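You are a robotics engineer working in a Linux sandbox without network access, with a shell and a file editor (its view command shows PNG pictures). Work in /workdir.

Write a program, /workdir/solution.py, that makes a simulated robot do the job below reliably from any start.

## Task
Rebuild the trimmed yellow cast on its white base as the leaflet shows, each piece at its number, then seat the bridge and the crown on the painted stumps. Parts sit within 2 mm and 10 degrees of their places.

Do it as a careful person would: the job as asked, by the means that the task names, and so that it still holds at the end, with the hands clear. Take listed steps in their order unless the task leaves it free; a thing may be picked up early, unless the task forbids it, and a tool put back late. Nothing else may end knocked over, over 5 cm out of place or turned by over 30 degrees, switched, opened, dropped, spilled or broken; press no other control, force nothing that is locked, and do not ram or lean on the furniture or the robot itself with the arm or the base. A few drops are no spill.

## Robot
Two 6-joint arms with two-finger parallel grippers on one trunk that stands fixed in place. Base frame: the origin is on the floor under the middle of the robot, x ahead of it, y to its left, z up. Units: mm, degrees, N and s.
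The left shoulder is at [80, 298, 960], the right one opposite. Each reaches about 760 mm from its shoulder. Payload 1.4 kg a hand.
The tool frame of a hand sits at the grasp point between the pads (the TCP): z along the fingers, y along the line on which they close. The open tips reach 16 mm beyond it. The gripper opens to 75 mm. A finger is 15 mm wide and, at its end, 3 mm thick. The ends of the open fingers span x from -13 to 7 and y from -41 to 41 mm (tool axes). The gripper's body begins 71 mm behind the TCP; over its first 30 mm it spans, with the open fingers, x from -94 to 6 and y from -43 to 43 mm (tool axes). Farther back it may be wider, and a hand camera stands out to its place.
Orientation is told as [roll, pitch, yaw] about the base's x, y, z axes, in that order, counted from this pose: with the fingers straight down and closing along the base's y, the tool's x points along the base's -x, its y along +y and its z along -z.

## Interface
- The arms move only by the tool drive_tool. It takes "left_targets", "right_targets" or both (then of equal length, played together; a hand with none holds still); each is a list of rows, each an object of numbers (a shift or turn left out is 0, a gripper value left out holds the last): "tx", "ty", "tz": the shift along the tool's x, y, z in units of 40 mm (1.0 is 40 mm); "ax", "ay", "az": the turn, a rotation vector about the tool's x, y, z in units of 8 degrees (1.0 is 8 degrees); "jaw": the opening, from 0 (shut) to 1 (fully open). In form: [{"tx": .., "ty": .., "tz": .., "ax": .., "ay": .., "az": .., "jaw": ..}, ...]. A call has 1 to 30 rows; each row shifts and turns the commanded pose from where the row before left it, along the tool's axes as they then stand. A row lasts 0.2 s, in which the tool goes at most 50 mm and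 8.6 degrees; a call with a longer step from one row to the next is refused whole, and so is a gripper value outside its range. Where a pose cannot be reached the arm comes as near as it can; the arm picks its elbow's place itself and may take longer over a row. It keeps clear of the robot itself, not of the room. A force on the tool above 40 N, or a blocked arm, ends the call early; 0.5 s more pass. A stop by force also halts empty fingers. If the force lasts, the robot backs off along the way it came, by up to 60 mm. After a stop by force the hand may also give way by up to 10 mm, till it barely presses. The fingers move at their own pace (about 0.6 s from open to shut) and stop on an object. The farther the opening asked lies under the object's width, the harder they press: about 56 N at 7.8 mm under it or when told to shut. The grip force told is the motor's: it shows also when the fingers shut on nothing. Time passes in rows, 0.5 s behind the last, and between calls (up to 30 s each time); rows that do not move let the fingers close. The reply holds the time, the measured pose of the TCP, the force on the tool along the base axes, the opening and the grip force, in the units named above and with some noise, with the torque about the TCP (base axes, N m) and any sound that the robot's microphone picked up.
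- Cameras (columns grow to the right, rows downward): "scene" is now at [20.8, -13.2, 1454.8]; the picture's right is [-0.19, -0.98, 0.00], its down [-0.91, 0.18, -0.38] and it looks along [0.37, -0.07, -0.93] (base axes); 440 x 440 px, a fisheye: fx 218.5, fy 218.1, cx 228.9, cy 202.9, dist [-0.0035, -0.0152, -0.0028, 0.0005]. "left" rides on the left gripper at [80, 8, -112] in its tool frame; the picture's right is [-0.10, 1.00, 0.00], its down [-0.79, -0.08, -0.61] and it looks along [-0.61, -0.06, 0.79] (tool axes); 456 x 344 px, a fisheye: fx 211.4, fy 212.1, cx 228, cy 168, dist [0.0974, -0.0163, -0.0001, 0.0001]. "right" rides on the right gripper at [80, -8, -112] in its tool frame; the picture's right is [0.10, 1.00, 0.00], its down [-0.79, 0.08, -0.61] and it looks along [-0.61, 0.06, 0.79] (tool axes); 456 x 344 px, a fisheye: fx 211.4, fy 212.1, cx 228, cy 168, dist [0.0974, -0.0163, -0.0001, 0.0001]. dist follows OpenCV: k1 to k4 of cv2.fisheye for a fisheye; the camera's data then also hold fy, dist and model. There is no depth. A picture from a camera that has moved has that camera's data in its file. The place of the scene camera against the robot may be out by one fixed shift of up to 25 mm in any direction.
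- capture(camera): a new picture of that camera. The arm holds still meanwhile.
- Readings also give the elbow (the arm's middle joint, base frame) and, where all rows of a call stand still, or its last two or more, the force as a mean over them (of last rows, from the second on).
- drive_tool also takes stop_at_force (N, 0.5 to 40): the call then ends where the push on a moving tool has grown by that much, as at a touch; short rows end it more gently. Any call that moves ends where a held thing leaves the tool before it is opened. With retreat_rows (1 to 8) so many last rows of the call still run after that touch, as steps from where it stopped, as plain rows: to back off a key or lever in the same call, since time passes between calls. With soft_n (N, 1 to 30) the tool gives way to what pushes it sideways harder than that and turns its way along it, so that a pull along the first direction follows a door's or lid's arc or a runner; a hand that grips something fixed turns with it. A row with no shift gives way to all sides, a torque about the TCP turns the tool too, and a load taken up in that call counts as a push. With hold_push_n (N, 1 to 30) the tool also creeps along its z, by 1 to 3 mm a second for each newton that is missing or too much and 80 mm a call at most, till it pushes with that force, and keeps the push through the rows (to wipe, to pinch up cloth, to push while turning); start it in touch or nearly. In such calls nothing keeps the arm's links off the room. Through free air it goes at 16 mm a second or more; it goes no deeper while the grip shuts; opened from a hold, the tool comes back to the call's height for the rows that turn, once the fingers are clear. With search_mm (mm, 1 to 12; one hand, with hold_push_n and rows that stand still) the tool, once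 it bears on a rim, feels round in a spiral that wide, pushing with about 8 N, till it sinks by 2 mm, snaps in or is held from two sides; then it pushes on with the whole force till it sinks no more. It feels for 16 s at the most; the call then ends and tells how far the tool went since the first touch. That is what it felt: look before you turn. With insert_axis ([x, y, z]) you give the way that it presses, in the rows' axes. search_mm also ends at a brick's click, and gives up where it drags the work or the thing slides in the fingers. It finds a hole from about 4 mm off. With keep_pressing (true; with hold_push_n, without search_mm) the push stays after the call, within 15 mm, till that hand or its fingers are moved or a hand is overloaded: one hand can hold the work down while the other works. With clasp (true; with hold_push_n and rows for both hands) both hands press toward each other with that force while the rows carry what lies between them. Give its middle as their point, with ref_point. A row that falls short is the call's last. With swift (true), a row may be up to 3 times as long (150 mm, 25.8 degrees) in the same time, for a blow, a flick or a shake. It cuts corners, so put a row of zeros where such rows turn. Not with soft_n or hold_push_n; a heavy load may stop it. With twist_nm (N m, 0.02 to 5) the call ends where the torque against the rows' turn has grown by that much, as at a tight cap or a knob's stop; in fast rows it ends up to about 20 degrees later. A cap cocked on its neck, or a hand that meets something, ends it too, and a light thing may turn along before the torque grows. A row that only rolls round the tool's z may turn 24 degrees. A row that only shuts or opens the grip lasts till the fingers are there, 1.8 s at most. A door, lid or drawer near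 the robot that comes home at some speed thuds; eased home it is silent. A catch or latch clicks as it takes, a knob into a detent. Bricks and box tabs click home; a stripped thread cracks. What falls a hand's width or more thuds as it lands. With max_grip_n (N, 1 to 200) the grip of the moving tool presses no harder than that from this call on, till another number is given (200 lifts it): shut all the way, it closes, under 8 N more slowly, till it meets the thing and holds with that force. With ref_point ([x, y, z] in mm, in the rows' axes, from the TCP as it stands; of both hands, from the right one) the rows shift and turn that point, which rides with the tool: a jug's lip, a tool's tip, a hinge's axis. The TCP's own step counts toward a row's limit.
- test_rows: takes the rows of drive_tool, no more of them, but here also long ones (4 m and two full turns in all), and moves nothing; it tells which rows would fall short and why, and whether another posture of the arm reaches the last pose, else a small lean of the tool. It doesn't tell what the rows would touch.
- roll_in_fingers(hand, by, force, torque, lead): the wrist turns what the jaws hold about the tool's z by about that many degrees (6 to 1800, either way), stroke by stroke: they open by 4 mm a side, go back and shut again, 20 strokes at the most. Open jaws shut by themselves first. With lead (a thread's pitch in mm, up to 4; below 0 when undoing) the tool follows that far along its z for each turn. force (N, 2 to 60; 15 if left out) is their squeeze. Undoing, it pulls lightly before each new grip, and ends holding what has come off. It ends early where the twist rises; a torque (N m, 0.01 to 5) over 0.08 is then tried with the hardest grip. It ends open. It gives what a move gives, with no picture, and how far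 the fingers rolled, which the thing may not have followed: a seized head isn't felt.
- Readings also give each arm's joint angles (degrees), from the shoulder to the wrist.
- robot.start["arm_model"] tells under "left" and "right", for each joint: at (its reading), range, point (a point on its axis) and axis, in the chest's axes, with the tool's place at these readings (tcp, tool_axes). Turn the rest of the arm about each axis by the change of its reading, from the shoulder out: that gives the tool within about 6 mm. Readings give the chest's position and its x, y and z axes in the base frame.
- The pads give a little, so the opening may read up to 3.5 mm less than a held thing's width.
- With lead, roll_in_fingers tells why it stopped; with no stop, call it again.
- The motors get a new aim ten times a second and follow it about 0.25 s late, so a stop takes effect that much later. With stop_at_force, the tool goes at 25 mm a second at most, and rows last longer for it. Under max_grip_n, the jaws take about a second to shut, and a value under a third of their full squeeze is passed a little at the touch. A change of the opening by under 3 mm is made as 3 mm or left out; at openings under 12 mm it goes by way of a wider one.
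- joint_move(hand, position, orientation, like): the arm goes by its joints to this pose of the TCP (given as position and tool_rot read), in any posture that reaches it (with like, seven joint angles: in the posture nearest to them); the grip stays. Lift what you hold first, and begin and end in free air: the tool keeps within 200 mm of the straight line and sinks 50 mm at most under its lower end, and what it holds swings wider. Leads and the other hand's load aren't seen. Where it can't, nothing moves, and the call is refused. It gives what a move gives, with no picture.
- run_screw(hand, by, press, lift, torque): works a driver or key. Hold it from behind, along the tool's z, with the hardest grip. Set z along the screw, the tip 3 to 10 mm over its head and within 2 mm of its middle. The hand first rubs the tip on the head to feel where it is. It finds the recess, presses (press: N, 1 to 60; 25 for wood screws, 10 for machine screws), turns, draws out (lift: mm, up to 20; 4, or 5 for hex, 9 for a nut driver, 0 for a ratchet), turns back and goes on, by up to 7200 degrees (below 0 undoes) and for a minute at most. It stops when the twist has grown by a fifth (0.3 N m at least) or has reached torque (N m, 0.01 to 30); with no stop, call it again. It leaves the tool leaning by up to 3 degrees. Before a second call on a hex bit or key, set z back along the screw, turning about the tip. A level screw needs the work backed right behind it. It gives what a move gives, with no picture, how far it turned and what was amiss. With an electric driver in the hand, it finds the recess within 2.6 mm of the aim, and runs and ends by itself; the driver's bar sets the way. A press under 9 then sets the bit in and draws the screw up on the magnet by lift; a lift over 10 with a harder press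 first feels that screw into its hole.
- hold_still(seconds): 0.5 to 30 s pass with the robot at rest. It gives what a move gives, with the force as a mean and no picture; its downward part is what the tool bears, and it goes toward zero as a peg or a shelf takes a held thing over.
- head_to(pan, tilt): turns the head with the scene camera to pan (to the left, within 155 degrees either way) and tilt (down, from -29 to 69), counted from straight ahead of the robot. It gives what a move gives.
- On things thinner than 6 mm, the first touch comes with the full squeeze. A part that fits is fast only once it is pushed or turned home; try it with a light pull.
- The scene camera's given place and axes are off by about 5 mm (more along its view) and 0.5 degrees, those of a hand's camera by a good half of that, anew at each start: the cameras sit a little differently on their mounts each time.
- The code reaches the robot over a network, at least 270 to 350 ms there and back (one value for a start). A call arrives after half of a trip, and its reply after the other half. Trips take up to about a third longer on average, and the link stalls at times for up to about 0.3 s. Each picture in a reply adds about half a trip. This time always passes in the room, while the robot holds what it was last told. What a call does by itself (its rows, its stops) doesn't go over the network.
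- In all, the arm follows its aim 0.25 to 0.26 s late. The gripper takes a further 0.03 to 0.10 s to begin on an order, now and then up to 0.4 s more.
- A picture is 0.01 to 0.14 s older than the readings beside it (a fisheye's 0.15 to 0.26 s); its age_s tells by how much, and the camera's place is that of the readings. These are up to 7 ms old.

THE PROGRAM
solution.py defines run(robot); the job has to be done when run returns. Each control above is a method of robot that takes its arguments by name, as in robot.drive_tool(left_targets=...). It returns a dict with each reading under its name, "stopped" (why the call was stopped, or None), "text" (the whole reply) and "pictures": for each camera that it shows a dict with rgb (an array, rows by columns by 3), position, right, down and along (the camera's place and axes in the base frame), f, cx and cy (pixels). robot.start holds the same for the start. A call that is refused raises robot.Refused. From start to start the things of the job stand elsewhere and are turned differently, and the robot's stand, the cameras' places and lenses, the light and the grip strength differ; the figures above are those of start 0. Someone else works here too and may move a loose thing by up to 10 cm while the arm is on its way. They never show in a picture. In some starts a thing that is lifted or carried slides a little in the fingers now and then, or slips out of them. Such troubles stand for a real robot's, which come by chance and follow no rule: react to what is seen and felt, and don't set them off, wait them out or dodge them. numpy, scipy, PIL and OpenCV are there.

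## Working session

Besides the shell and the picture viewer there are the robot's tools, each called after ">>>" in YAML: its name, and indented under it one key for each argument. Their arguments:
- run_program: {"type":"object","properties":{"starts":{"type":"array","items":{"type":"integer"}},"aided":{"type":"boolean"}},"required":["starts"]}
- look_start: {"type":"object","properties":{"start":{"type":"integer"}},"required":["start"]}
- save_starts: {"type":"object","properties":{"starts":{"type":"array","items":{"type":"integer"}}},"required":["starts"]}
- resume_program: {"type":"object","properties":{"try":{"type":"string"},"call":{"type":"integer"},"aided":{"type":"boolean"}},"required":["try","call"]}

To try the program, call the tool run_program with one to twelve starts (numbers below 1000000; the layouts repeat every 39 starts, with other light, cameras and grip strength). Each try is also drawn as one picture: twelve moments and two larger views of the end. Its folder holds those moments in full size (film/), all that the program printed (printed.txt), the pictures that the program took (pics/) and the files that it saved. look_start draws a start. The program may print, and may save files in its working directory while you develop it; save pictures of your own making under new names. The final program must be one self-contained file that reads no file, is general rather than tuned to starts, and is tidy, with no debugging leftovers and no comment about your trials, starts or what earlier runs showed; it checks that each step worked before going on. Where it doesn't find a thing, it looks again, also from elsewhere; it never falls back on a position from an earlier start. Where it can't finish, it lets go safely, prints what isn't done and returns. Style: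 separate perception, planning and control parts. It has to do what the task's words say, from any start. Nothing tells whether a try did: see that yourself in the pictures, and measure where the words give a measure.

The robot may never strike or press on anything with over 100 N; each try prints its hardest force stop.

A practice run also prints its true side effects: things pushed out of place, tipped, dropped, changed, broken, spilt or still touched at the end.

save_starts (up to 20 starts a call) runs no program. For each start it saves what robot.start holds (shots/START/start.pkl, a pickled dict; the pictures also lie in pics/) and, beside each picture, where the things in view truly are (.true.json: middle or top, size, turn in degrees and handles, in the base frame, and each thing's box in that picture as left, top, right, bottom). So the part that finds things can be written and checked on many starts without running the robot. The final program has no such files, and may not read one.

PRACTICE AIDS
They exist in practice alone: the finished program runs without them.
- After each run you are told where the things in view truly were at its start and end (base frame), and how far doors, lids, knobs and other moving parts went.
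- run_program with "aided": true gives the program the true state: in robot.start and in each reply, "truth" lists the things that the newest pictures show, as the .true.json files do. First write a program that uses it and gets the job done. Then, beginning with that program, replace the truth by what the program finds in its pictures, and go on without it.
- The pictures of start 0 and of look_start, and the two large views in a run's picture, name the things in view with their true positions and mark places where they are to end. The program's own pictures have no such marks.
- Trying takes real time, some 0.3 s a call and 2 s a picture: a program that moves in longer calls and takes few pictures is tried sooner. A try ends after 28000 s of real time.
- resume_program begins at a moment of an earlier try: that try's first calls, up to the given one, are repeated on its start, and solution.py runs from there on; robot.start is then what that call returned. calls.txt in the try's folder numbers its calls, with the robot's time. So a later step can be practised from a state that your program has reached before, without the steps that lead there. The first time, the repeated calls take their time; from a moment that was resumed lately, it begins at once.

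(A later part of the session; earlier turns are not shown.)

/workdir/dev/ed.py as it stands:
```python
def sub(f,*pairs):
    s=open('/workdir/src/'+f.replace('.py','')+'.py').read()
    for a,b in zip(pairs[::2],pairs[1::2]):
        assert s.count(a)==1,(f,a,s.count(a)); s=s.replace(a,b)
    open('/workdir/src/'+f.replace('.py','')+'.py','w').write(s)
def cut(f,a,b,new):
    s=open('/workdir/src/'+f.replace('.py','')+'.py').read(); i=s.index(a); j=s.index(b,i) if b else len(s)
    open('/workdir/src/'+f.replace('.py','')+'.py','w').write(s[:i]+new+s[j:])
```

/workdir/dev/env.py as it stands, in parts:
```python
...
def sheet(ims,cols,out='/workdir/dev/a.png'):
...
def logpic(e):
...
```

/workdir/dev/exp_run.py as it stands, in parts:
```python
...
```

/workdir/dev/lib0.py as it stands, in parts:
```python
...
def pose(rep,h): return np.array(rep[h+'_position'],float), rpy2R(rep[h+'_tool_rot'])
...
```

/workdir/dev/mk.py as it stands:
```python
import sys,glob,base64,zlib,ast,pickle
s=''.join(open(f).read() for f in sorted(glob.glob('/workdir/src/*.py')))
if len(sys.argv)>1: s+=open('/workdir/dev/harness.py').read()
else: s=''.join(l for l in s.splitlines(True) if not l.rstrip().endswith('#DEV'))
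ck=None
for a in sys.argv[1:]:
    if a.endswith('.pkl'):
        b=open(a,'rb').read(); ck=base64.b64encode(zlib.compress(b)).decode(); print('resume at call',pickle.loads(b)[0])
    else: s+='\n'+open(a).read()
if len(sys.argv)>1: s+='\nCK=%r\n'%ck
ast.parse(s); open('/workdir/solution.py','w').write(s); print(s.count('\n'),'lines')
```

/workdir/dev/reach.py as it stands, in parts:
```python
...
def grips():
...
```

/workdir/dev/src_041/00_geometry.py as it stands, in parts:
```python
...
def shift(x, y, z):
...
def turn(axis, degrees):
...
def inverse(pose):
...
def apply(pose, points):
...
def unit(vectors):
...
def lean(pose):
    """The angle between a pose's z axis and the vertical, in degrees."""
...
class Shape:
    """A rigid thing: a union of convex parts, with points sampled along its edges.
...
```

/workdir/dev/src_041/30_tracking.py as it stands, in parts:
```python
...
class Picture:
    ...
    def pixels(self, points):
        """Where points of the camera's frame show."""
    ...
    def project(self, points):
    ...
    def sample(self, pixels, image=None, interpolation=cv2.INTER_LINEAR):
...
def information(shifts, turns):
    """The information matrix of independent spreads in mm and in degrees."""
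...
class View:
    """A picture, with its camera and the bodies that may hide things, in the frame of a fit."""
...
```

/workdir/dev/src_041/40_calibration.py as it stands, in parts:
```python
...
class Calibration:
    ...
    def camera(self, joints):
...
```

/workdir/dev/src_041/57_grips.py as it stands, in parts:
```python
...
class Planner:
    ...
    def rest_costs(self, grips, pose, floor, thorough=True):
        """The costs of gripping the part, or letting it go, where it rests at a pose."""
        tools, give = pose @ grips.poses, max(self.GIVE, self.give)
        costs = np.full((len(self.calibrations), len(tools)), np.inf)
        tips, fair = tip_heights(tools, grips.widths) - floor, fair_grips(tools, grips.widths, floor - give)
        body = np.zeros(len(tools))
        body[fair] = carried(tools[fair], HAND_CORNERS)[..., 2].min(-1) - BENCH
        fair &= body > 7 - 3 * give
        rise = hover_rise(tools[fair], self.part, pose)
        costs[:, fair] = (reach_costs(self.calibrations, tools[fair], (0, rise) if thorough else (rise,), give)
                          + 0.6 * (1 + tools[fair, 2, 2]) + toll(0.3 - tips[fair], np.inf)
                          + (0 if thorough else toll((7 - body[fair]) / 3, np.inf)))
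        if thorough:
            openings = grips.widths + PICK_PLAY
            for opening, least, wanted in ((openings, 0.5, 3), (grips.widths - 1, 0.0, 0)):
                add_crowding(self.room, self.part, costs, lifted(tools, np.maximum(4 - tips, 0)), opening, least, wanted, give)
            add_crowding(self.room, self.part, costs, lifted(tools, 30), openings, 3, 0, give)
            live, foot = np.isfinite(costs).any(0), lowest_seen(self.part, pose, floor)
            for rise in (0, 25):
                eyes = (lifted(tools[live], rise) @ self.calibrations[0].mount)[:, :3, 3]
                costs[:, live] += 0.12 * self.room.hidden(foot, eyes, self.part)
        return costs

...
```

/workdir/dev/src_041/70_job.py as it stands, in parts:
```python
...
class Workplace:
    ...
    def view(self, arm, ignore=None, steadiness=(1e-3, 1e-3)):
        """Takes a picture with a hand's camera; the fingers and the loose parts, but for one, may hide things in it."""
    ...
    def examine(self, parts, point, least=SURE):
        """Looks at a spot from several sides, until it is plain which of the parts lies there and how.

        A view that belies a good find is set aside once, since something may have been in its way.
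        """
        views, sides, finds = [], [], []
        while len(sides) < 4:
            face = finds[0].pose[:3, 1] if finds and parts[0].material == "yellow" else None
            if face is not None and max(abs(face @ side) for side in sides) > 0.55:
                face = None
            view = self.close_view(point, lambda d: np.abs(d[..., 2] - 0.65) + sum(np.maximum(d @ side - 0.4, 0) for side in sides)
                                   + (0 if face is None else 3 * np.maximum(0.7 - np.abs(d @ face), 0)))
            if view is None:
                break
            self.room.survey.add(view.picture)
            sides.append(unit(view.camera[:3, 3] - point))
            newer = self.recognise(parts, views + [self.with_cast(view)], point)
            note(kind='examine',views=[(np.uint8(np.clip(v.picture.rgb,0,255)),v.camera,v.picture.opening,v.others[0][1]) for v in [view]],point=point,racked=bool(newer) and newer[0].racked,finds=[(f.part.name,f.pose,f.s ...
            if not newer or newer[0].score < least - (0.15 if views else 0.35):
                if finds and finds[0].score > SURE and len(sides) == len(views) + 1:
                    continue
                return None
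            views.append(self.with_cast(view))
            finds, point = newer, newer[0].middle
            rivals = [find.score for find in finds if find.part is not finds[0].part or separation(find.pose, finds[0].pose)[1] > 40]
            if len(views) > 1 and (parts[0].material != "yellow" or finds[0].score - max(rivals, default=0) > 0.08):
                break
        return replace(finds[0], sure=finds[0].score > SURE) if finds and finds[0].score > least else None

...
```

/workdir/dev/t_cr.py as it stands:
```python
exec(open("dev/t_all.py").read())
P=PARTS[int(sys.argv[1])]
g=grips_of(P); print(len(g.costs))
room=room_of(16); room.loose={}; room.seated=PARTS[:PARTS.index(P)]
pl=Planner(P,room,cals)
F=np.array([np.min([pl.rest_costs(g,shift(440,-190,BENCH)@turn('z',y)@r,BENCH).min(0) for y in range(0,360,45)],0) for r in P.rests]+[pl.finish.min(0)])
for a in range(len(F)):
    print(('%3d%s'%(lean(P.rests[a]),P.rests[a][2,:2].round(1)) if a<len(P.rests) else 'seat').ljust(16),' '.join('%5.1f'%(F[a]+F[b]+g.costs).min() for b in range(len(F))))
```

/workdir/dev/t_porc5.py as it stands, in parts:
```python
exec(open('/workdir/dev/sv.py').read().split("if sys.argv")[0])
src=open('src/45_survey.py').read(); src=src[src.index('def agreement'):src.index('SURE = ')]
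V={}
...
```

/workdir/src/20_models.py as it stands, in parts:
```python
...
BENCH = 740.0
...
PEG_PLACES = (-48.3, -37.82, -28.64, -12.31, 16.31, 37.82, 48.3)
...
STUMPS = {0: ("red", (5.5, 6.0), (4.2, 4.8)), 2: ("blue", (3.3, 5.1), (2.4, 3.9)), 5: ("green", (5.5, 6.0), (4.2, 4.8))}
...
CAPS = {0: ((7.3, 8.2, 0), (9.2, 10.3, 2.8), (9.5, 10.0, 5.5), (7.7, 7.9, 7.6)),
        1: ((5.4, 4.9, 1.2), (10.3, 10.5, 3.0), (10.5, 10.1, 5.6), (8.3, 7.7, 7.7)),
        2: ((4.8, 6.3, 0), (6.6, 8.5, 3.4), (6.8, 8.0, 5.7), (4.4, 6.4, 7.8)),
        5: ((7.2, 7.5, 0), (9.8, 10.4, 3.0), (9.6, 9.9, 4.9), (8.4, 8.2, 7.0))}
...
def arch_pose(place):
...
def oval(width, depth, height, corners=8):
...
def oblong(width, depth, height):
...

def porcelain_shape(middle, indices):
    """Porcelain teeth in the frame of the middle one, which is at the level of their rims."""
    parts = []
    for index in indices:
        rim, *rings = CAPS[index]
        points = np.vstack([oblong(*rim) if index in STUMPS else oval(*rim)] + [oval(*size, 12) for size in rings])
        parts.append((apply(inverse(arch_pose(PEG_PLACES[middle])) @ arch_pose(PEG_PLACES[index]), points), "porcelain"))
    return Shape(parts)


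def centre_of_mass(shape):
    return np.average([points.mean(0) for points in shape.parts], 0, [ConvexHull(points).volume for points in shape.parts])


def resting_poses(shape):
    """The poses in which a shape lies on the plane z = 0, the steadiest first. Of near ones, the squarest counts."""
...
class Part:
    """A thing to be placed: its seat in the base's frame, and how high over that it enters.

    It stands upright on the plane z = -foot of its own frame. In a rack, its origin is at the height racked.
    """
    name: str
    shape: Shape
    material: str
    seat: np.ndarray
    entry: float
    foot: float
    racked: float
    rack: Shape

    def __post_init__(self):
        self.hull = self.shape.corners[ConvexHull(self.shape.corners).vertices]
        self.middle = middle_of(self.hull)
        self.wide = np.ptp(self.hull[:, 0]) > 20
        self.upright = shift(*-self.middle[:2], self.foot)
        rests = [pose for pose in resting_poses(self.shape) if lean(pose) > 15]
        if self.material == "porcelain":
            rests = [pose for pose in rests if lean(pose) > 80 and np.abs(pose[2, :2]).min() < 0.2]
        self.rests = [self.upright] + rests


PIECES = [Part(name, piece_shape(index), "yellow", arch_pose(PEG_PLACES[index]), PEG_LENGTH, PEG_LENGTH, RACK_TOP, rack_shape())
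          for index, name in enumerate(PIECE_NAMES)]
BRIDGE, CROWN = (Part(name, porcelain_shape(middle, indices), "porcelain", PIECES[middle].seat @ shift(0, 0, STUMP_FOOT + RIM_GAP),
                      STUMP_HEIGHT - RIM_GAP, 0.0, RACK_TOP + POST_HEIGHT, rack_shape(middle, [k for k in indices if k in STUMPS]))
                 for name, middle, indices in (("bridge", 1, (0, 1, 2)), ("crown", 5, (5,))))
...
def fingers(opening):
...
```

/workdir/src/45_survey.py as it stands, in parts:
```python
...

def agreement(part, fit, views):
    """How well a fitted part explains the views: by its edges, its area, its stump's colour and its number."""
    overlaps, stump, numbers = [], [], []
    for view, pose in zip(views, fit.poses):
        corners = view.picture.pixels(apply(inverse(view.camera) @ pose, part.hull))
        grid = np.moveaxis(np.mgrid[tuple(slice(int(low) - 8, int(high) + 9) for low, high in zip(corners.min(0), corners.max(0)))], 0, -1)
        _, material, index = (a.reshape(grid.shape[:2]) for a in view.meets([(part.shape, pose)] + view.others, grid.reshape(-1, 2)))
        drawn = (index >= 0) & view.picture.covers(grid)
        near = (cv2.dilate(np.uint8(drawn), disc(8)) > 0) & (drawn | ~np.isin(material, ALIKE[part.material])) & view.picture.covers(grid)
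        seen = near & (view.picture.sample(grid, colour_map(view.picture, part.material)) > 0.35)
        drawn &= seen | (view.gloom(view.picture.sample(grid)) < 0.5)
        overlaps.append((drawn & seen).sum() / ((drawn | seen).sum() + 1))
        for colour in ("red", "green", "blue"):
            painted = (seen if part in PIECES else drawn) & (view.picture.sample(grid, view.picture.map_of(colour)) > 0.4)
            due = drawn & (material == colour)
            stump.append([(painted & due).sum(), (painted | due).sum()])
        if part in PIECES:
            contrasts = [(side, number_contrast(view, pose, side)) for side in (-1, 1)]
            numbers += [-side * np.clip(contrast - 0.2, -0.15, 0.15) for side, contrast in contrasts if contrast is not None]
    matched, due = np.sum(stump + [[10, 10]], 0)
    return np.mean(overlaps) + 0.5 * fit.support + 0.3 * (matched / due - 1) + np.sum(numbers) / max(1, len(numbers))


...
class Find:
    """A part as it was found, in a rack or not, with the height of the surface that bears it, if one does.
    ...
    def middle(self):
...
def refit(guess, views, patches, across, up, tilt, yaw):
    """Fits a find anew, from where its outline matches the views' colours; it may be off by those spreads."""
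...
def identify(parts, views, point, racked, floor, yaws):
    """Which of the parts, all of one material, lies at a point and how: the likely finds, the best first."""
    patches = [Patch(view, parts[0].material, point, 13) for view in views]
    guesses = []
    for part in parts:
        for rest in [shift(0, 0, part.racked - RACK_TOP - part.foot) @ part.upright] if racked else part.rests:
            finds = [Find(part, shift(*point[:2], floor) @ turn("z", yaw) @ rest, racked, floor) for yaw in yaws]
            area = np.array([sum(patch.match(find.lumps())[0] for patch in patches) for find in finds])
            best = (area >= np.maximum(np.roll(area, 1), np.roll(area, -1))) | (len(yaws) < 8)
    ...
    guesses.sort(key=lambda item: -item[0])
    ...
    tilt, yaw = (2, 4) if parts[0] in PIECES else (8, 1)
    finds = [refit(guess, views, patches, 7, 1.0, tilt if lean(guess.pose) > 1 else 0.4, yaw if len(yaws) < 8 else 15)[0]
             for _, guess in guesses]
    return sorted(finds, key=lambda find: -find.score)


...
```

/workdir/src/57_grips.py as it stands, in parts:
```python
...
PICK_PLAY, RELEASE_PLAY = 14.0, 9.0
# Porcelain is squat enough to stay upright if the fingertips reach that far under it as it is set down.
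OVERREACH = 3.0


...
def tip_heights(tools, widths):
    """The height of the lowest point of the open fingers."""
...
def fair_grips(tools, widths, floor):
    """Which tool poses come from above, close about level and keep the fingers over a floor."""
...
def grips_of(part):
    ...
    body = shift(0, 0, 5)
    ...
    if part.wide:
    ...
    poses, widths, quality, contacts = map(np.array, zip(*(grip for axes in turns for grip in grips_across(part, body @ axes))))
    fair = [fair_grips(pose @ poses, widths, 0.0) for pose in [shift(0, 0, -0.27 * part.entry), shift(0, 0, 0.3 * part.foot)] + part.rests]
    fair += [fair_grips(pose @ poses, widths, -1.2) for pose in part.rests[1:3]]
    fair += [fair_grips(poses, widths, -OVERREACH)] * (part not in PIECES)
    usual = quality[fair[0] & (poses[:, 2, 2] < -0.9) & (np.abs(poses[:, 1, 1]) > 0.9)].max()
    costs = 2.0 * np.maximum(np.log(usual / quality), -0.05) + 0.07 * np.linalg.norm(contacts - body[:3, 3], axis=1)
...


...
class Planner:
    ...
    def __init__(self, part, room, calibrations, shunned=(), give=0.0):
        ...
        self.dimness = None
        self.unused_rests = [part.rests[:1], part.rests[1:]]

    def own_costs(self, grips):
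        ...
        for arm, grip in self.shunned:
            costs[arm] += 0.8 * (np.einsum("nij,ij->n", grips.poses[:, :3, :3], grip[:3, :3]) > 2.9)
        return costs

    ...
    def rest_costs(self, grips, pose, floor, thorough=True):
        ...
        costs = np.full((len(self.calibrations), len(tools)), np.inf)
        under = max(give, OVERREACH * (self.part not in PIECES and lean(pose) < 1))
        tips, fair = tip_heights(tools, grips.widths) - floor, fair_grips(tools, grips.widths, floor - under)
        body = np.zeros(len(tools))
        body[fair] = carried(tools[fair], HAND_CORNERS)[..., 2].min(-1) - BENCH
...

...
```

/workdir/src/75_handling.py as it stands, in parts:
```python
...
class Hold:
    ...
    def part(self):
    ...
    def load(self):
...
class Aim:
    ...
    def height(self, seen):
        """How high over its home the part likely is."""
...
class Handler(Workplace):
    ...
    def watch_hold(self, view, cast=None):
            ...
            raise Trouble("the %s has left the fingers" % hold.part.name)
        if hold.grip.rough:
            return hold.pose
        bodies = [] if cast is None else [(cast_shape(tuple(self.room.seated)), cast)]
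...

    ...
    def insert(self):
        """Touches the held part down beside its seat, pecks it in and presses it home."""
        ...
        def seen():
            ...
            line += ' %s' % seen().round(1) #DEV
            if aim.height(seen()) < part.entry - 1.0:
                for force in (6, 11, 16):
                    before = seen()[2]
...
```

```bash
cd /workdir && grep -h "was stopped" runs/03[5-9]*/printed.txt runs/04*/printed.txt | cut -c40-170 | sort | uniq -c | head -8; python - <<'E'
import sys; sys.path.insert(0,'dev')
from ed import *
sub('57_grips','''# Porcelain is squat enough to stay upright if the fingertips reach that far under it as it is set down.
OVERREACH = 3.0
''','',
'''    fair += [fair_grips(poses, widths, -OVERREACH)] * (part not in PIECES)
''','',
'''        under = max(give, OVERREACH * (self.part not in PIECES and lean(pose) < 1))
        tips, fair = tip_heights(tools, grips.widths) - floor, fair_grips(tools, grips.widths, floor - under)
''','''        tips, fair = tip_heights(tools, grips.widths) - floor, fair_grips(tools, grips.widths, floor - give)
''',
'''shift(0, 0, 0.3 * part.foot)] + part.rests]
    fair += [fair_grips(pose @ poses, widths, -1.2) for pose in part.rests[1:3]]
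''','''shift(0, 0, 0.3 * part.foot)] + part.rests]
    fair += [fair_grips(pose @ poses, widths, -1.2) for pose in (part.rests[1:] + part.leans if part.leans else part.rests[1:3])]
''',
'[part.rests[:1], part.rests[1:]]','[part.rests[:1], part.leans + part.rests[1:]]')
sub('20_models','''            rests = [pose for pose in rests if lean(pose) > 80 and np.abs(pose[2, :2]).min() < 0.2]
''','''            rests = [pose for pose in rests if lean(pose) > 80 and np.abs(pose[2, :2]).min() < 0.2]
            leans = [turn(axis, angle) @ self.upright for axis in "xy" for angle in (-27, 27)]
            self.leans = [shift(0, 0, -apply(pose, self.hull)[:, 2].min()) @ pose for pose in leans]
''','''        rests = [pose for pose in resting_poses(self.shape) if lean(pose) > 15]
''','''        rests, self.leans = [pose for pose in resting_poses(self.shape) if lean(pose) > 15], []
''','''In a rack, its origin is at the height racked.
''','''In a rack, its origin is at the height racked.
    On the bench it stays in its rests; let go in one of its leans, it falls upright.
''')
sub('75_handling','''        if hold.grip.rough:
            return self.room.lose''','''        if hold.grip.rough or (hold.part.leans and 5 < lean(rest) < 45):
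            return self.room.lose''')
E
sed -i 's/^g=grips_of(P)/g=grips_of(P); P.rests=P.rests+P.leans/' dev/t_cr.py; python dev/t_cr.py 8; python dev/t_cr.py 7
```

```text
      1 ped in row 4 (left hand): the held thing left the tool; the commanded pose is now the measured one
      1 ped in row 6 (left hand): the held thing left the tool; the commanded pose is now the measured one
      1 ped in row 7 (left hand): the held thing left the tool; the commanded pose is now the measured one
      1 pped in row 1 (right hand): the held thing left the tool; the commanded pose is now the measured one
      1 pped in row 4 (right hand): the force on the tool passed its limit at 40 N (the readings are from after the stop); the commanded po
      2 pped in row 4 (right hand): the held thing left the tool; the commanded pose is now the measured one
      1 pped in row 6 (right hand): the held thing left the tool; the commanded pose is now the measured one
      2 pped in row 7 (right hand): the held thing left the tool; the commanded pose is now the measured one
2790
  0[0. 0.]        -0.0   inf   inf   inf   inf   inf   0.0   0.0   0.1   0.1   0.5
180[-0.  0.]       inf  -0.0   1.1   1.1   4.4   4.4   inf   inf   inf   inf   inf
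111[0.  0.9]       inf   1.1  -0.0   inf   inf   inf   inf   1.6   inf   inf   inf
111[ 0.  -0.9]     inf   1.1   inf  -0.0   inf   inf   1.6   inf   inf   inf   inf
 92[1. 0.]         inf   4.4   inf   inf   0.0   inf   inf   inf   0.6   inf   inf
 92[-1.  0.]       inf   4.4   inf   inf   inf   0.0   inf   inf   inf   0.6   inf
 27[ 0.  -0.5]     0.0   inf   inf   1.6   inf   inf  -0.0   0.2   inf   inf   inf
 27[0.  0.5]       0.0   inf   1.6   inf   inf   inf   0.2  -0.0   inf   inf   inf
 27[0.5 0. ]       0.1   inf   inf   inf   0.6   inf   inf   inf   0.0   0.4   0.4
 27[-0.5  0. ]     0.1   inf   inf   inf   inf   0.6   inf   inf   0.4   0.0   0.7
seat               0.5   inf   inf   inf   inf   inf   inf   inf   0.4   0.7   0.8
5283
  0[0. 0.]        -0.0   inf   inf   inf   inf   inf   2.0   2.4   0.4   0.4   0.0   0.0   0.5
179[0. 0.]         inf   0.0   1.4   1.8   4.0   5.5   2.7   4.0   inf   inf   inf   inf   inf
112[-0.  -0.9]     inf   1.4   0.2   inf   0.4   inf   6.6   2.3   2.4   inf   inf   inf   inf
116[0.1 0.9]       inf   1.8   inf   0.3   inf   0.6   inf   inf   inf   4.8   inf   inf   inf
 93[-0. -1.]       inf   4.0   0.4   inf   0.0   inf   1.0   0.8   1.0   inf   inf   inf   inf
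 93[0.1 1. ]       inf   5.5   inf   0.6   inf   0.0   2.3   inf   inf   1.3   inf   inf   inf
 86[ 1.  -0.1]     2.0   2.7   6.6   inf   1.0   2.3  -0.0   inf   inf   inf   0.3   inf   4.4
 87[-1.  -0.2]     2.4   4.0   2.3   inf   0.8   inf   inf  -0.0   inf   inf   inf   0.8   3.1
 27[ 0.  -0.5]     0.4   inf   2.4   inf   1.0   inf   inf   inf   0.2   0.6   4.1   4.1   4.3
 27[0.  0.5]       0.4   inf   inf   4.8   inf   1.3   inf   inf   0.6   0.2   4.9   5.0   inf
 27[0.5 0. ]       0.0   inf   inf   inf   inf   inf   0.3   inf   4.1   4.9  -0.0   0.2   0.4
 27[-0.5  0. ]     0.0   inf   inf   inf   inf   inf   inf   0.8   4.1   5.0   0.2  -0.0   0.5
seat               0.5   inf   inf   inf   inf   inf   4.4   3.1   4.3   inf   0.4   0.5   0.5
```

```bash
cd /workdir && python - <<'E'
import sys; sys.path.insert(0,'dev')
from ed import *
sub('20_models','np.abs(pose[2, :2]).min() < 0.2]','np.abs(pose[2, :2 - self.wide]).min() < 0.2]')
E
cat dev/t_ex.py | cut -c1-300; python - <<'E' | cut -c1-220
exec(open("/workdir/dev/env.py").read())
L=pickle.load(open('runs/041_start9/log.pkl','rb'))
for i,e in enumerate(L):
    if e['kind']=='examine' and e['call']>560 and 'crown' in e['parts']:
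        nxt=[s for s in L[i:] if s['kind']=='shot' and s.get('truth') and any('crown' in t['name'] for t in s['truth'])][:1]
        t=[t for s in nxt for t in s['truth'] if 'crown' in t['name']]
        print(e['call'],e['count'],e['point'].round(),[(n[:2],round(lean(T)),round(float(s),2)) for n,T,s in e['finds'][:3]],t and (t[0]['centre'],t[0]['tilt'],t[0]['yaw']))
E
```

```text
exec(open("dev/env.py").read())
run=sys.argv[1]; lo,hi=int(sys.argv[2]),int(sys.argv[3]); L=loadlog('runs/'+run); ims=[]
for e in L:
    if e['kind']=='examine' and lo<=e['call']<=hi:
        rgb,cam,op,tool=e['views'][0]
        p=logpic(dict(rgb=rgb,camera=cam,joints=None,opening=op))
        im=whole(p); uv=p.project(e['point'][None])[0]; cv2.circle(im,(int(456-uv[0]),int(344-uv[1])),22,(0,0,255),1)
        cv2.putText(im,'%d %s'%(e['call'],[(n[:4],round(float(s),2)) for n,_,s in e['finds'][:2]]),(3,13),0,.42,(0,255,255),1,cv2.LINE_AA)
        ims.append(im)
sheet(ims[:9],3)
605 0 [ 451. -138.  744.] [('cr', 135, 1.23), ('cr', 135, 1.17), ('cr', 141, 1.13)] ([450.0, -139.0, 744.0], 0, -160.0)
607 1 [ 456. -135.  745.] [('cr', 133, 1.12), ('cr', 43, 1.11), ('cr', 134, 1.1)] ([450.0, -139.0, 744.0], 0, -160.0)
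688 0 [ 448. -141.  744.] [('cr', 118, 1.12), ('cr', 118, 1.1), ('cr', 110, 1.1)] ([446.0, -142.0, 745.0], 115, -162.0)
691 1 [ 448. -141.  745.] [('cr', 115, 1.14), ('cr', 114, 1.14), ('cr', 114, 1.14)] ([446.0, -142.0, 745.0], 115, -162.0)
735 0 [ 244. -120.  766.] [('cr', 129, 0.6), ('cr', 129, 0.6), ('cr', 49, 0.59)] ([355.0, -105.0, 744.0], 175, -90.0)
738 1 [ 237. -117.  760.] [] ([355.0, -105.0, 744.0], 175, -90.0)
740 0 [349.   0. 766.] [('cr', 100, 0.5), ('cr', 109, 0.5), ('cr', 68, 0.5)] ([355.0, -105.0, 744.0], 175, -90.0)
742 0 [ 358. -105.  744.] [('cr', 117, 1.19), ('cr', 110, 1.18), ('cr', 110, 1.18)] ([355.0, -105.0, 744.0], 175, -90.0)
744 1 [ 361. -101.  746.] [('cr', 113, 1.09), ('cr', 70, 1.07), ('cr', 70, 1.07)] ([355.0, -105.0, 744.0], 175, -90.0)
786 0 [ 355. -114.  744.] [('cr', 137, 0.99), ('cr', 86, 0.87), ('cr', 118, 0.87)] ([354.0, -115.0, 745.0], 90, 134.0)
789 1 [ 360. -117.  746.] [('cr', 75, 0.95), ('cr', 73, 0.95), ('cr', 118, 0.94)] ([354.0, -115.0, 745.0], 90, 134.0)
833 0 [ 247. -123.  766.] [('cr', 0, 0.52), ('cr', 128, 0.51), ('cr', 128, 0.51)] ([355.0, -118.0, 745.0], 90, -123.0)
835 0 [337.  12. 766.] [('cr', 91, 0.98), ('cr', 89, 0.95), ('cr', 91, 0.95)] ([355.0, -118.0, 745.0], 90, -123.0)
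838 1 [340.  12. 760.] [('cr', 91, 0.79), ('cr', 91, 0.77), ('cr', 90, 0.76)] ([355.0, -118.0, 745.0], 90, -123.0)
840 0 [ 232. -114.  766.] [] ([355.0, -118.0, 745.0], 90, -123.0)
842 0 [238. -96. 766.] [] ([355.0, -118.0, 745.0], 90, -123.0)
844 0 [ 358. -117.  744.] [('cr', 91, 1.18), ('cr', 92, 1.18), ('cr', 0, 1.15)] ([355.0, -118.0, 745.0], 90, -123.0)
846 1 [ 358. -114.  745.] [('cr', 0, 1.13), ('cr', 0, 1.13), ('cr', 97, 1.13)] ([355.0, -118.0, 745.0], 90, -123.0)
938 0 [406.  66. 744.] [('cr', 0, 1.26), ('cr', 0, 1.26), ('cr', 74, 1.24)] ([405.0, 61.0, 745.0], 90, 129.0)
940 1 [406.  75. 744.] [('cr', 99, 1.05), ('cr', 99, 1.05), ('cr', 175, 1.01)] ([405.0, 61.0, 745.0], 90, 129.0)
```

```bash
cd /workdir && python - <<'E' | cut -c1-220
exec(open("/workdir/dev/env.py").read())
L=pickle.load(open('runs/041_start9/log.pkl','rb')); ims=[]
for e in L:
    if e['kind']=='examine' and e['call'] in (605,607,688,691,742,744,786,789,844,846,938,940):
        rgb,cam,op,tool=e['views'][0]
        p=logpic(dict(rgb=rgb,camera=cam,joints=None,opening=op)); c=p.project(apply(e['finds'][0][1],CROWN.middle))
        g=np.stack(np.meshgrid(c[0]-np.arange(-24,24,.3),c[1]-np.arange(-24,24,.3)),-1)
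        im=np.uint8(np.clip(p.sample(g,interpolation=cv2.INTER_CUBIC),0,255))[...,::-1].copy(); d=cam[:3,3]-e['point']
        cv2.putText(im,'%d %dmm el%d'%(e['call'],np.linalg.norm(d),np.degrees(np.arcsin(unit(d)[2]))),(3,13),0,.45,(0,0,255)); ims.append(im)
sheet(ims,6)
E
```

```text
(no output)
```

View /workdir/dev/a.png

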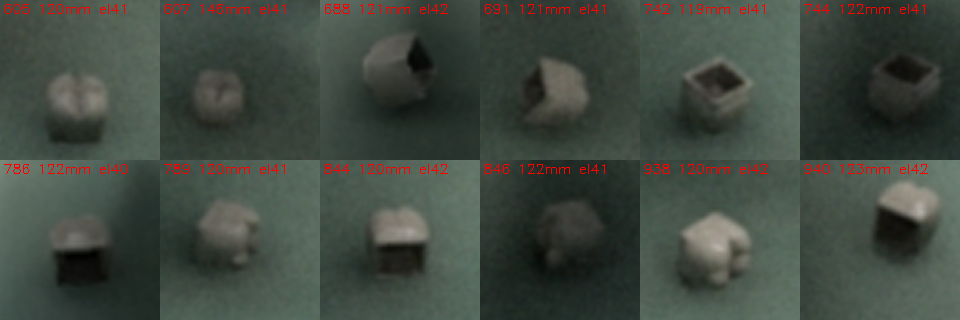

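```bash
cd /workdir && sed -n 140,269p src/30_tracking.py
```

```text
        self._choose(pose)
        self.offsets = np.zeros((len(self.index), self.PEAKS))
        self.scores = np.zeros((len(self.index), self.PEAKS))
        if len(self.index):
            self._measure(reach)

    def _pixels(self, pose, points):
        return self.view.picture.pixels(apply(inverse(self.view.camera) @ pose, points))

    def _choose(self, pose):
        """Keeps the outline, the sharp creases and the marks, as far as nothing hides them."""
        shape, picture = self.shape, self.view.picture
        sight = apply(inverse(pose), self.view.camera[:3, 3]) - shape.points
        facing = np.stack([(normal * unit(sight)).sum(1) for normal in (shape.n1, shape.n2)])
        outline = (facing[0] > 0) != (facing[1] > 0)
        mark = (shape.part < 0) & (facing[0] > 0.15)
        crease = (facing.min(0) > 0.15) & shape.sharp
        index = np.flatnonzero((outline | mark | crease) & (shape.material != "hidden"))
        points, tangent = shape.points[index], shape.tangent[index]
        distance = np.linalg.norm(sight[index], axis=1)
        pixels = self._pixels(pose, points)
        along = (self._pixels(pose, points + 0.1 * tangent) - pixels) / 0.1
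        outward = np.where(mark[index, None], np.cross(tangent, shape.n1[index]), (shape.n1 + shape.n2)[index])
        normal = unit(along)[:, ::-1] * [1, -1]
        normal *= np.sign(((self._pixels(pose, points + 0.1 * outward) - pixels) * normal).sum(1))[:, None]
        bodies = [(shape, pose)] + self.view.others
        probes = np.vstack([pixels - 0.5 * normal, pixels + 1.2 * normal])
        depth, material, part = (np.split(a, 2) for a in self.view.meets(bodies, probes))
        own = np.where(mark[index], part[0], shape.part[index])
        hidden = [(depth[k] < distance - 1.5) & ((part[k] != own) | (part[k] < 0)) for k in (0, 1)]
        scale = np.linalg.norm(along, axis=1)
        keep = ~hidden[0] & ~hidden[1] & picture.covers(pixels)
        keep &= outline[index] | (shape.to_corner[index] * scale > 0.8)
        self.index, self.pixels, self.normal = index[keep], pixels[keep], normal[keep]
        self.material, self.behind = shape.material[self.index], material[1][keep]
        self.faint = self.material == self.behind
        self.weight = np.minimum(shape.length[self.index] * scale[keep] / 2, 1) * np.where(self.faint, 0.5, 1)

    def _measure(self, reach):
        """Finds the steps in colour across each edge, and rates them by the colours on their sides."""
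        steps = np.arange(-reach - 2, reach + 2.01, self.STEP)
        lines = self.pixels[:, None] + steps[:, None] * self.normal[:, None]
        side = 0.7 * self.normal[:, None, ::-1] * [1, -1]
        profile = sum(self.view.picture.sample(lines + k * side, interpolation=cv2.INTER_CUBIC) for k in (-1, 0, 1)) / 3
        slope = np.sqrt(((profile[:, 2:] - profile[:, :-2]) ** 2).mean(2))
        before, height, after = slope[:, 1:-3], slope[:, 2:-2], slope[:, 3:-1]
        inside, outside = profile[:, :-6], profile[:, 6:]
        contrast = height / (2.0 + 0.03 * profile[:, 3:-3].mean(2))
        score = (height > before) * (height >= after) * contrast ** 2 / (1 + contrast ** 2)
        for material in np.unique(self.material):
            rows = self.material == material
            if material in CHROMA:
                alike = likeness(outside[rows], material)
                dark = self.view.gloom(inside[rows]) * (outside[rows].sum(2) > inside[rows].sum(2))
                score[rows] *= 0.08 + 0.92 * np.maximum(likeness(inside[rows], material), 0.7 * dark)
                if material != "white":
                    score[rows] *= 1 - 0.8 * np.where(self.faint[rows, None], 1 - alike, alike)
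                else:
                    brighter = inside[rows].mean(2) / (inside[rows].mean(2) + outside[rows].mean(2) + 1)
                    score[rows] *= np.clip(3 * brighter - 0.5, 0.1, 1)
            else:
                score[rows] *= outside[rows].sum(2) > inside[rows].sum(2)
        offsets = steps[3:-3] + self.STEP * np.clip(0.5 * (before - after) / (before - 2 * height + after - 1e-6), -1, 1)
        best = np.argsort(-score * np.exp(-0.5 * (offsets / reach) ** 2), axis=1)[:, :self.PEAKS]
        self.offsets, self.scores = np.take_along_axis(offsets, best, 1), np.take_along_axis(score, best, 1)

    def misses(self, pose, tolerance):
        """For each edge point: how far it is from the picture's edge, and how surely that is its own."""
        moved = ((self._pixels(pose, self.shape.points[self.index]) - self.pixels) * self.normal).sum(1)
        gaps = self.offsets - moved[:, None]
        belief = self.scores * np.exp(-0.5 * (gaps / tolerance) ** 2)
        total = belief.sum(1)
        return (belief * gaps).sum(1) / (total + 1e-12), total / (total + self.CLUTTER), total

    def slopes(self, pose):
        """How each edge point moves across its edge as it shifts along the axes of the fit."""
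        points = apply(pose, self.shape.points[self.index])
        probes = points + np.vstack([np.zeros(3), 0.01 * np.eye(3)])[:, None]
        pixels = self._pixels(np.eye(4), probes)
        return ((pixels[1:] - pixels[0]) * self.normal).sum(2).T / 0.01, points - pose[:3, 3]

    def equations(self, pose, tolerance):
        gaps, sureness, _ = self.misses(pose, tolerance)
        slopes, arms = self.slopes(pose)
        jacobian = np.c_[slopes, np.cross(arms, slopes)]
        weighted = jacobian.T * self.weight * sureness / max(self.NOISE, 0.6 * tolerance) ** 2
        return weighted @ jacobian, weighted @ gaps

    def support(self, pose):
        """The length of the clear edges that were found, and of those that should show."""
        clear = self.weight * ~self.faint
        return clear @ np.minimum(self.misses(pose, 0.6)[2] / 0.4, 1), clear.sum()


@dataclass
class Fit:
    pose: np.ndarray
    information: np.ndarray
    support: float
    evidence: float
    poses: list


def fit_shape(shape, guess, prior, views, reaches=(5, 3, 2, 2), expected=None, shifts=0):
    """The pose at which the shape's edges lie on those of the views.

    prior is the information that the expected pose (by default the guess) carries. Each view
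    may see the shape a little off the common pose, as far as its steadiness allows; shifts
    are first guesses of that.
    """
    pose, expected = guess, guess if expected is None else expected
    slack = np.zeros((len(views), 6))
    slack[:, :3] = shifts
    for reach in reaches:
        edges = [Edges(view, shape, nudged(pose, own), reach) for view, own in zip(views, slack)]
        for tolerance in np.maximum(reach * np.array([0.55, 0.4, 0.3, 0.22]), 0.45):
            total, pull, terms = prior.copy(), prior @ change_between(pose, expected), []
            for view, found, own in zip(views, edges, slack):
                hessian, gradient = found.equations(nudged(pose, own), tolerance)
                give = np.linalg.inv(hessian + view.steadiness)
                rest = give @ (gradient - view.steadiness @ own)
                total += hessian - hessian @ give @ hessian
                pull += gradient - hessian @ rest
                terms.append((rest, give @ hessian))
            step = np.linalg.solve(total, pull)
            pose = nudged(pose, step)
            slack += [rest - coupling @ step for rest, coupling in terms]
    poses = [nudged(pose, own) for own in slack]
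    found, due = np.sum([e.support(own) for e, own in zip(edges, poses)], axis=0)
    return Fit(pose, total, found / (due + 1), found, poses)
```

```bash
cd /workdir && python - <<'E'
import sys; sys.path.insert(0,'dev')
from ed import *
cut('20_models','def porcelain_shape','def centre_of_mass','''def porcelain_shape(middle, indices):
    """Porcelain teeth in the frame of the middle one, which is at the level of their rims."""
    parts, hollows = [], []
    for index in indices:
        rim, *rings = CAPS[index]
        pose = inverse(arch_pose(PEG_PLACES[middle])) @ arch_pose(PEG_PLACES[index])
        points = np.vstack([oblong(*rim) if index in STUMPS else oval(*rim)] + [oval(*size, 12) for size in rings])
        parts.append((apply(pose, points), "porcelain"))
        if index in STUMPS:
            hollows.append((apply(pose, oblong(rim[0] - 1, rim[1] - 1, 0)[::-1]), (0, 0, -1), "dark"))
    return Shape(parts, hollows)


''')
sub('45_survey','''def agreement(part, fit, views):
    """How well a fitted part explains the views: by its edges, its area, its stump's colour and its number."""
    overlaps, stump, numbers = [], [], []
''','''def hollow_contrasts(view, part, pose, brightness):
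    """How much darker than some brightness those hollows of a porcelain part show that face the camera."""
    local = inverse(view.camera) @ pose
    if unit(local[:3, 3]) @ local[:3, 2] < 0.2:
        return []
    points = [apply(local, (outline + outline.mean(0)) / 2) for outline, _, _ in part.shape.marks]
    return list(1 - view.picture.sample(view.picture.pixels(np.array(points)))[..., 0].mean(1) / max(brightness, 1))


def agreement(part, fit, views):
    """How well a fitted part explains the views: by its edges, its area, its stump's colour, and its number or hollows."""
    overlaps, stump, signs = [], [], []
''',
'''            numbers += [-side * np.clip(contrast - 0.2, -0.15, 0.15) for side, contrast in contrasts if contrast is not None]
''','''            signs += [-side * np.clip(contrast - 0.2, -0.15, 0.15) for side, contrast in contrasts if contrast is not None]
        elif drawn.any() and not view.shaded:
            contrasts = hollow_contrasts(view, part, pose, np.percentile(view.picture.sample(grid)[drawn, 0], 85))
            signs += [np.clip(contrast - 0.42, -0.2, 0.2) for contrast in contrasts]
''','np.sum(numbers) / max(1, len(numbers))','np.sum(signs) / max(1, len(signs))')
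E
cat > dev/t_cr2.py <<'E'
exec(open("/workdir/dev/env.py").read())
L=pickle.load(open('runs/041_start9/log.pkl','rb')); ims=[]
X={e['call']:e for e in L if e['kind']=='examine'}
for calls,tr in (((605,607),0),((688,691),115),((742,744),175),((786,789),90),((844,846),90),((938,940),90)):
    views=[]; point=X[calls[0]]['point']
    for c in calls:
        rgb,cam,op,tool=X[c]['views'][0]; p=logpic(dict(rgb=rgb,camera=cam,joints=None,opening=op))
        views.append(View(p,cam,[(fingers(op),tool)],information(2.5,1.0)))
        F=identify([CROWN],views,point,False,BENCH,range(0,360,12)); point=F[0].middle
    print(tr,point.round(),[(round(lean(f.pose)),round(np.degrees(np.arctan2(f.pose[1,2],f.pose[0,2]))),round(float(f.score),2)) for f in F[:7]])
E
python dev/t_cr2.py | cut -c1-250
```

```text
0 [ 454. -134.  745.] [(136, -156, 0.91), (136, -155, 0.9), (94, -173, 0.78), (100, 46, 0.73), (100, 46, 0.73), (160, -1, 0.72), (162, 12, 0.71)]
115 [ 446. -139.  745.] [(111, 38, 1.36), (111, 38, 1.36), (102, 55, 1.23), (102, 55, 1.22), (0, 0, 1.09), (0, 0, 1.09), (0, 0, 1.01)]
175 [ 359. -101.  745.] [(112, 165, 1.03), (113, 165, 1.03), (166, 60, 0.97), (164, 47, 0.97), (164, 44, 0.96), (165, 61, 0.95), (106, 170, 0.94)]
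90 [ 359. -114.  746.] [(121, -171, 0.92), (123, -172, 0.92), (0, 0, 0.76), (0, 0, 0.76), (159, -179, 0.68), (159, -180, 0.67), (115, 85, 0.66)]
90 [ 359. -115.  745.] [(93, 149, 1.07), (93, 150, 1.07), (104, 130, 1.02), (85, -31, 1.01), (84, -31, 1.01), (104, 128, 0.96), (99, -15, 0.93)]
90 [402.  69. 745.] [(84, 26, 1.1), (84, 26, 1.1), (0, 0, 0.97), (0, 0, 0.97), (0, 0, 0.95), (0, 0, 0.95), (161, -133, 0.74)]
```

```bash
cd /workdir && python - <<'E'
import sys; sys.path.insert(0,'dev')
from ed import *
sub('45_survey','''    finds = [refit(guess, views, patches, 7, 1.0, tilt if lean(guess.pose) > 1 else 0.4, yaw if len(yaws) < 8 else 15)[0]
             for _, guess in guesses]
    return sorted(finds, key=lambda find: -find.score)
''','''
    def fitted(guesses):
        return sorted((refit(guess, views, patches, 7, 1.0, tilt if lean(guess.pose) > 1 else 0.4, yaw if len(yaws) < 8 else 15)[0]
                       for guess in guesses), key=lambda find: -find.score)

    finds = fitted(guess for _, guess in guesses)
    if finds and finds[0].part is CROWN and finds[0].score > 0.6 and not racked:
        # The crown's outline is much the same however it lies.
        return fitted(Find(CROWN, shift(*finds[0].middle[:2], floor) @ turn("z", yaw) @ rest, False, floor)
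                      for rest in CROWN.rests for yaw in range(0, 180 if abs(rest[2, 2]) > 0.9 else 360, 30))
    return finds
''')
sub('70_job','''(parts[0].material != "yellow" or finds[0].score''','''((finds[0].racked and finds[0].part not in PIECES) or finds[0].score''')
E
time python dev/t_cr2.py | cut -c1-250
```

```text
0 [ 454. -135.  745.] [(107, -113, 1.04), (107, -113, 1.01), (81, -52, 1.0), (81, -53, 0.99), (0, 0, 0.98), (0, 0, 0.98), (0, 0, 0.97)]
115 [ 446. -139.  745.] [(111, 38, 1.36), (111, 38, 1.36), (112, 38, 1.35), (111, 38, 1.35), (111, 38, 1.35), (112, 39, 1.35), (111, 36, 1.33)]
175 [ 363. -101.  745.] [(163, 53, 1.04), (165, 54, 1.02), (128, -171, 1.02), (130, -171, 1.0), (165, 61, 0.99), (108, 170, 0.99), (108, 168, 0.97)]
90 [ 358. -115.  745.] [(97, -47, 1.06), (97, -47, 1.05), (91, -109, 0.98), (91, -110, 0.96), (118, -171, 0.92), (124, 172, 0.91), (117, -171, 0.91)]
90 [ 357. -116.  745.] [(86, 59, 1.28), (86, 59, 1.28), (88, 56, 1.27), (88, 56, 1.27), (85, 93, 1.21), (85, 93, 1.21), (88, 31, 1.19)]
90 [403.  70. 745.] [(91, -51, 1.21), (92, -55, 1.2), (92, -64, 1.2), (93, -56, 1.2), (92, -64, 1.19), (93, -57, 1.19), (91, -51, 1.19)]
real	0m12.873s
user	0m12.921s
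sys	0m0.156s
```

```bash
cd /workdir && python - <<'E'
import sys; sys.path.insert(0,'dev')
from ed import *
sub('57_grips','''costs[arm] += 0.8 * (np.einsum("nij,ij->n", grips.poses[:, :3, :3], grip[:3, :3]) > 2.9)''',
'''costs[arm] += np.clip(np.einsum("nij,ij->n", grips.poses[:, :3, :3], grip[:3, :3]) - 2.5, 0, 0.4) * 2.5''')
sub('75_handling','''            if aim.height(seen()) < part.entry - 1.0:
                for force''','''            if np.linalg.norm(seen()[:2]) > 12:
                break
            if aim.height(seen()) < part.entry - 1.0:
                for force''')
E
sed -i 's/^LIMIT=9/LIMIT=14/' dev/harness.py; python dev/mk.py dev/exp_run.py; rm -rf dev/src_043; cp -r src dev/src_043
```

```text
3024 lines
```

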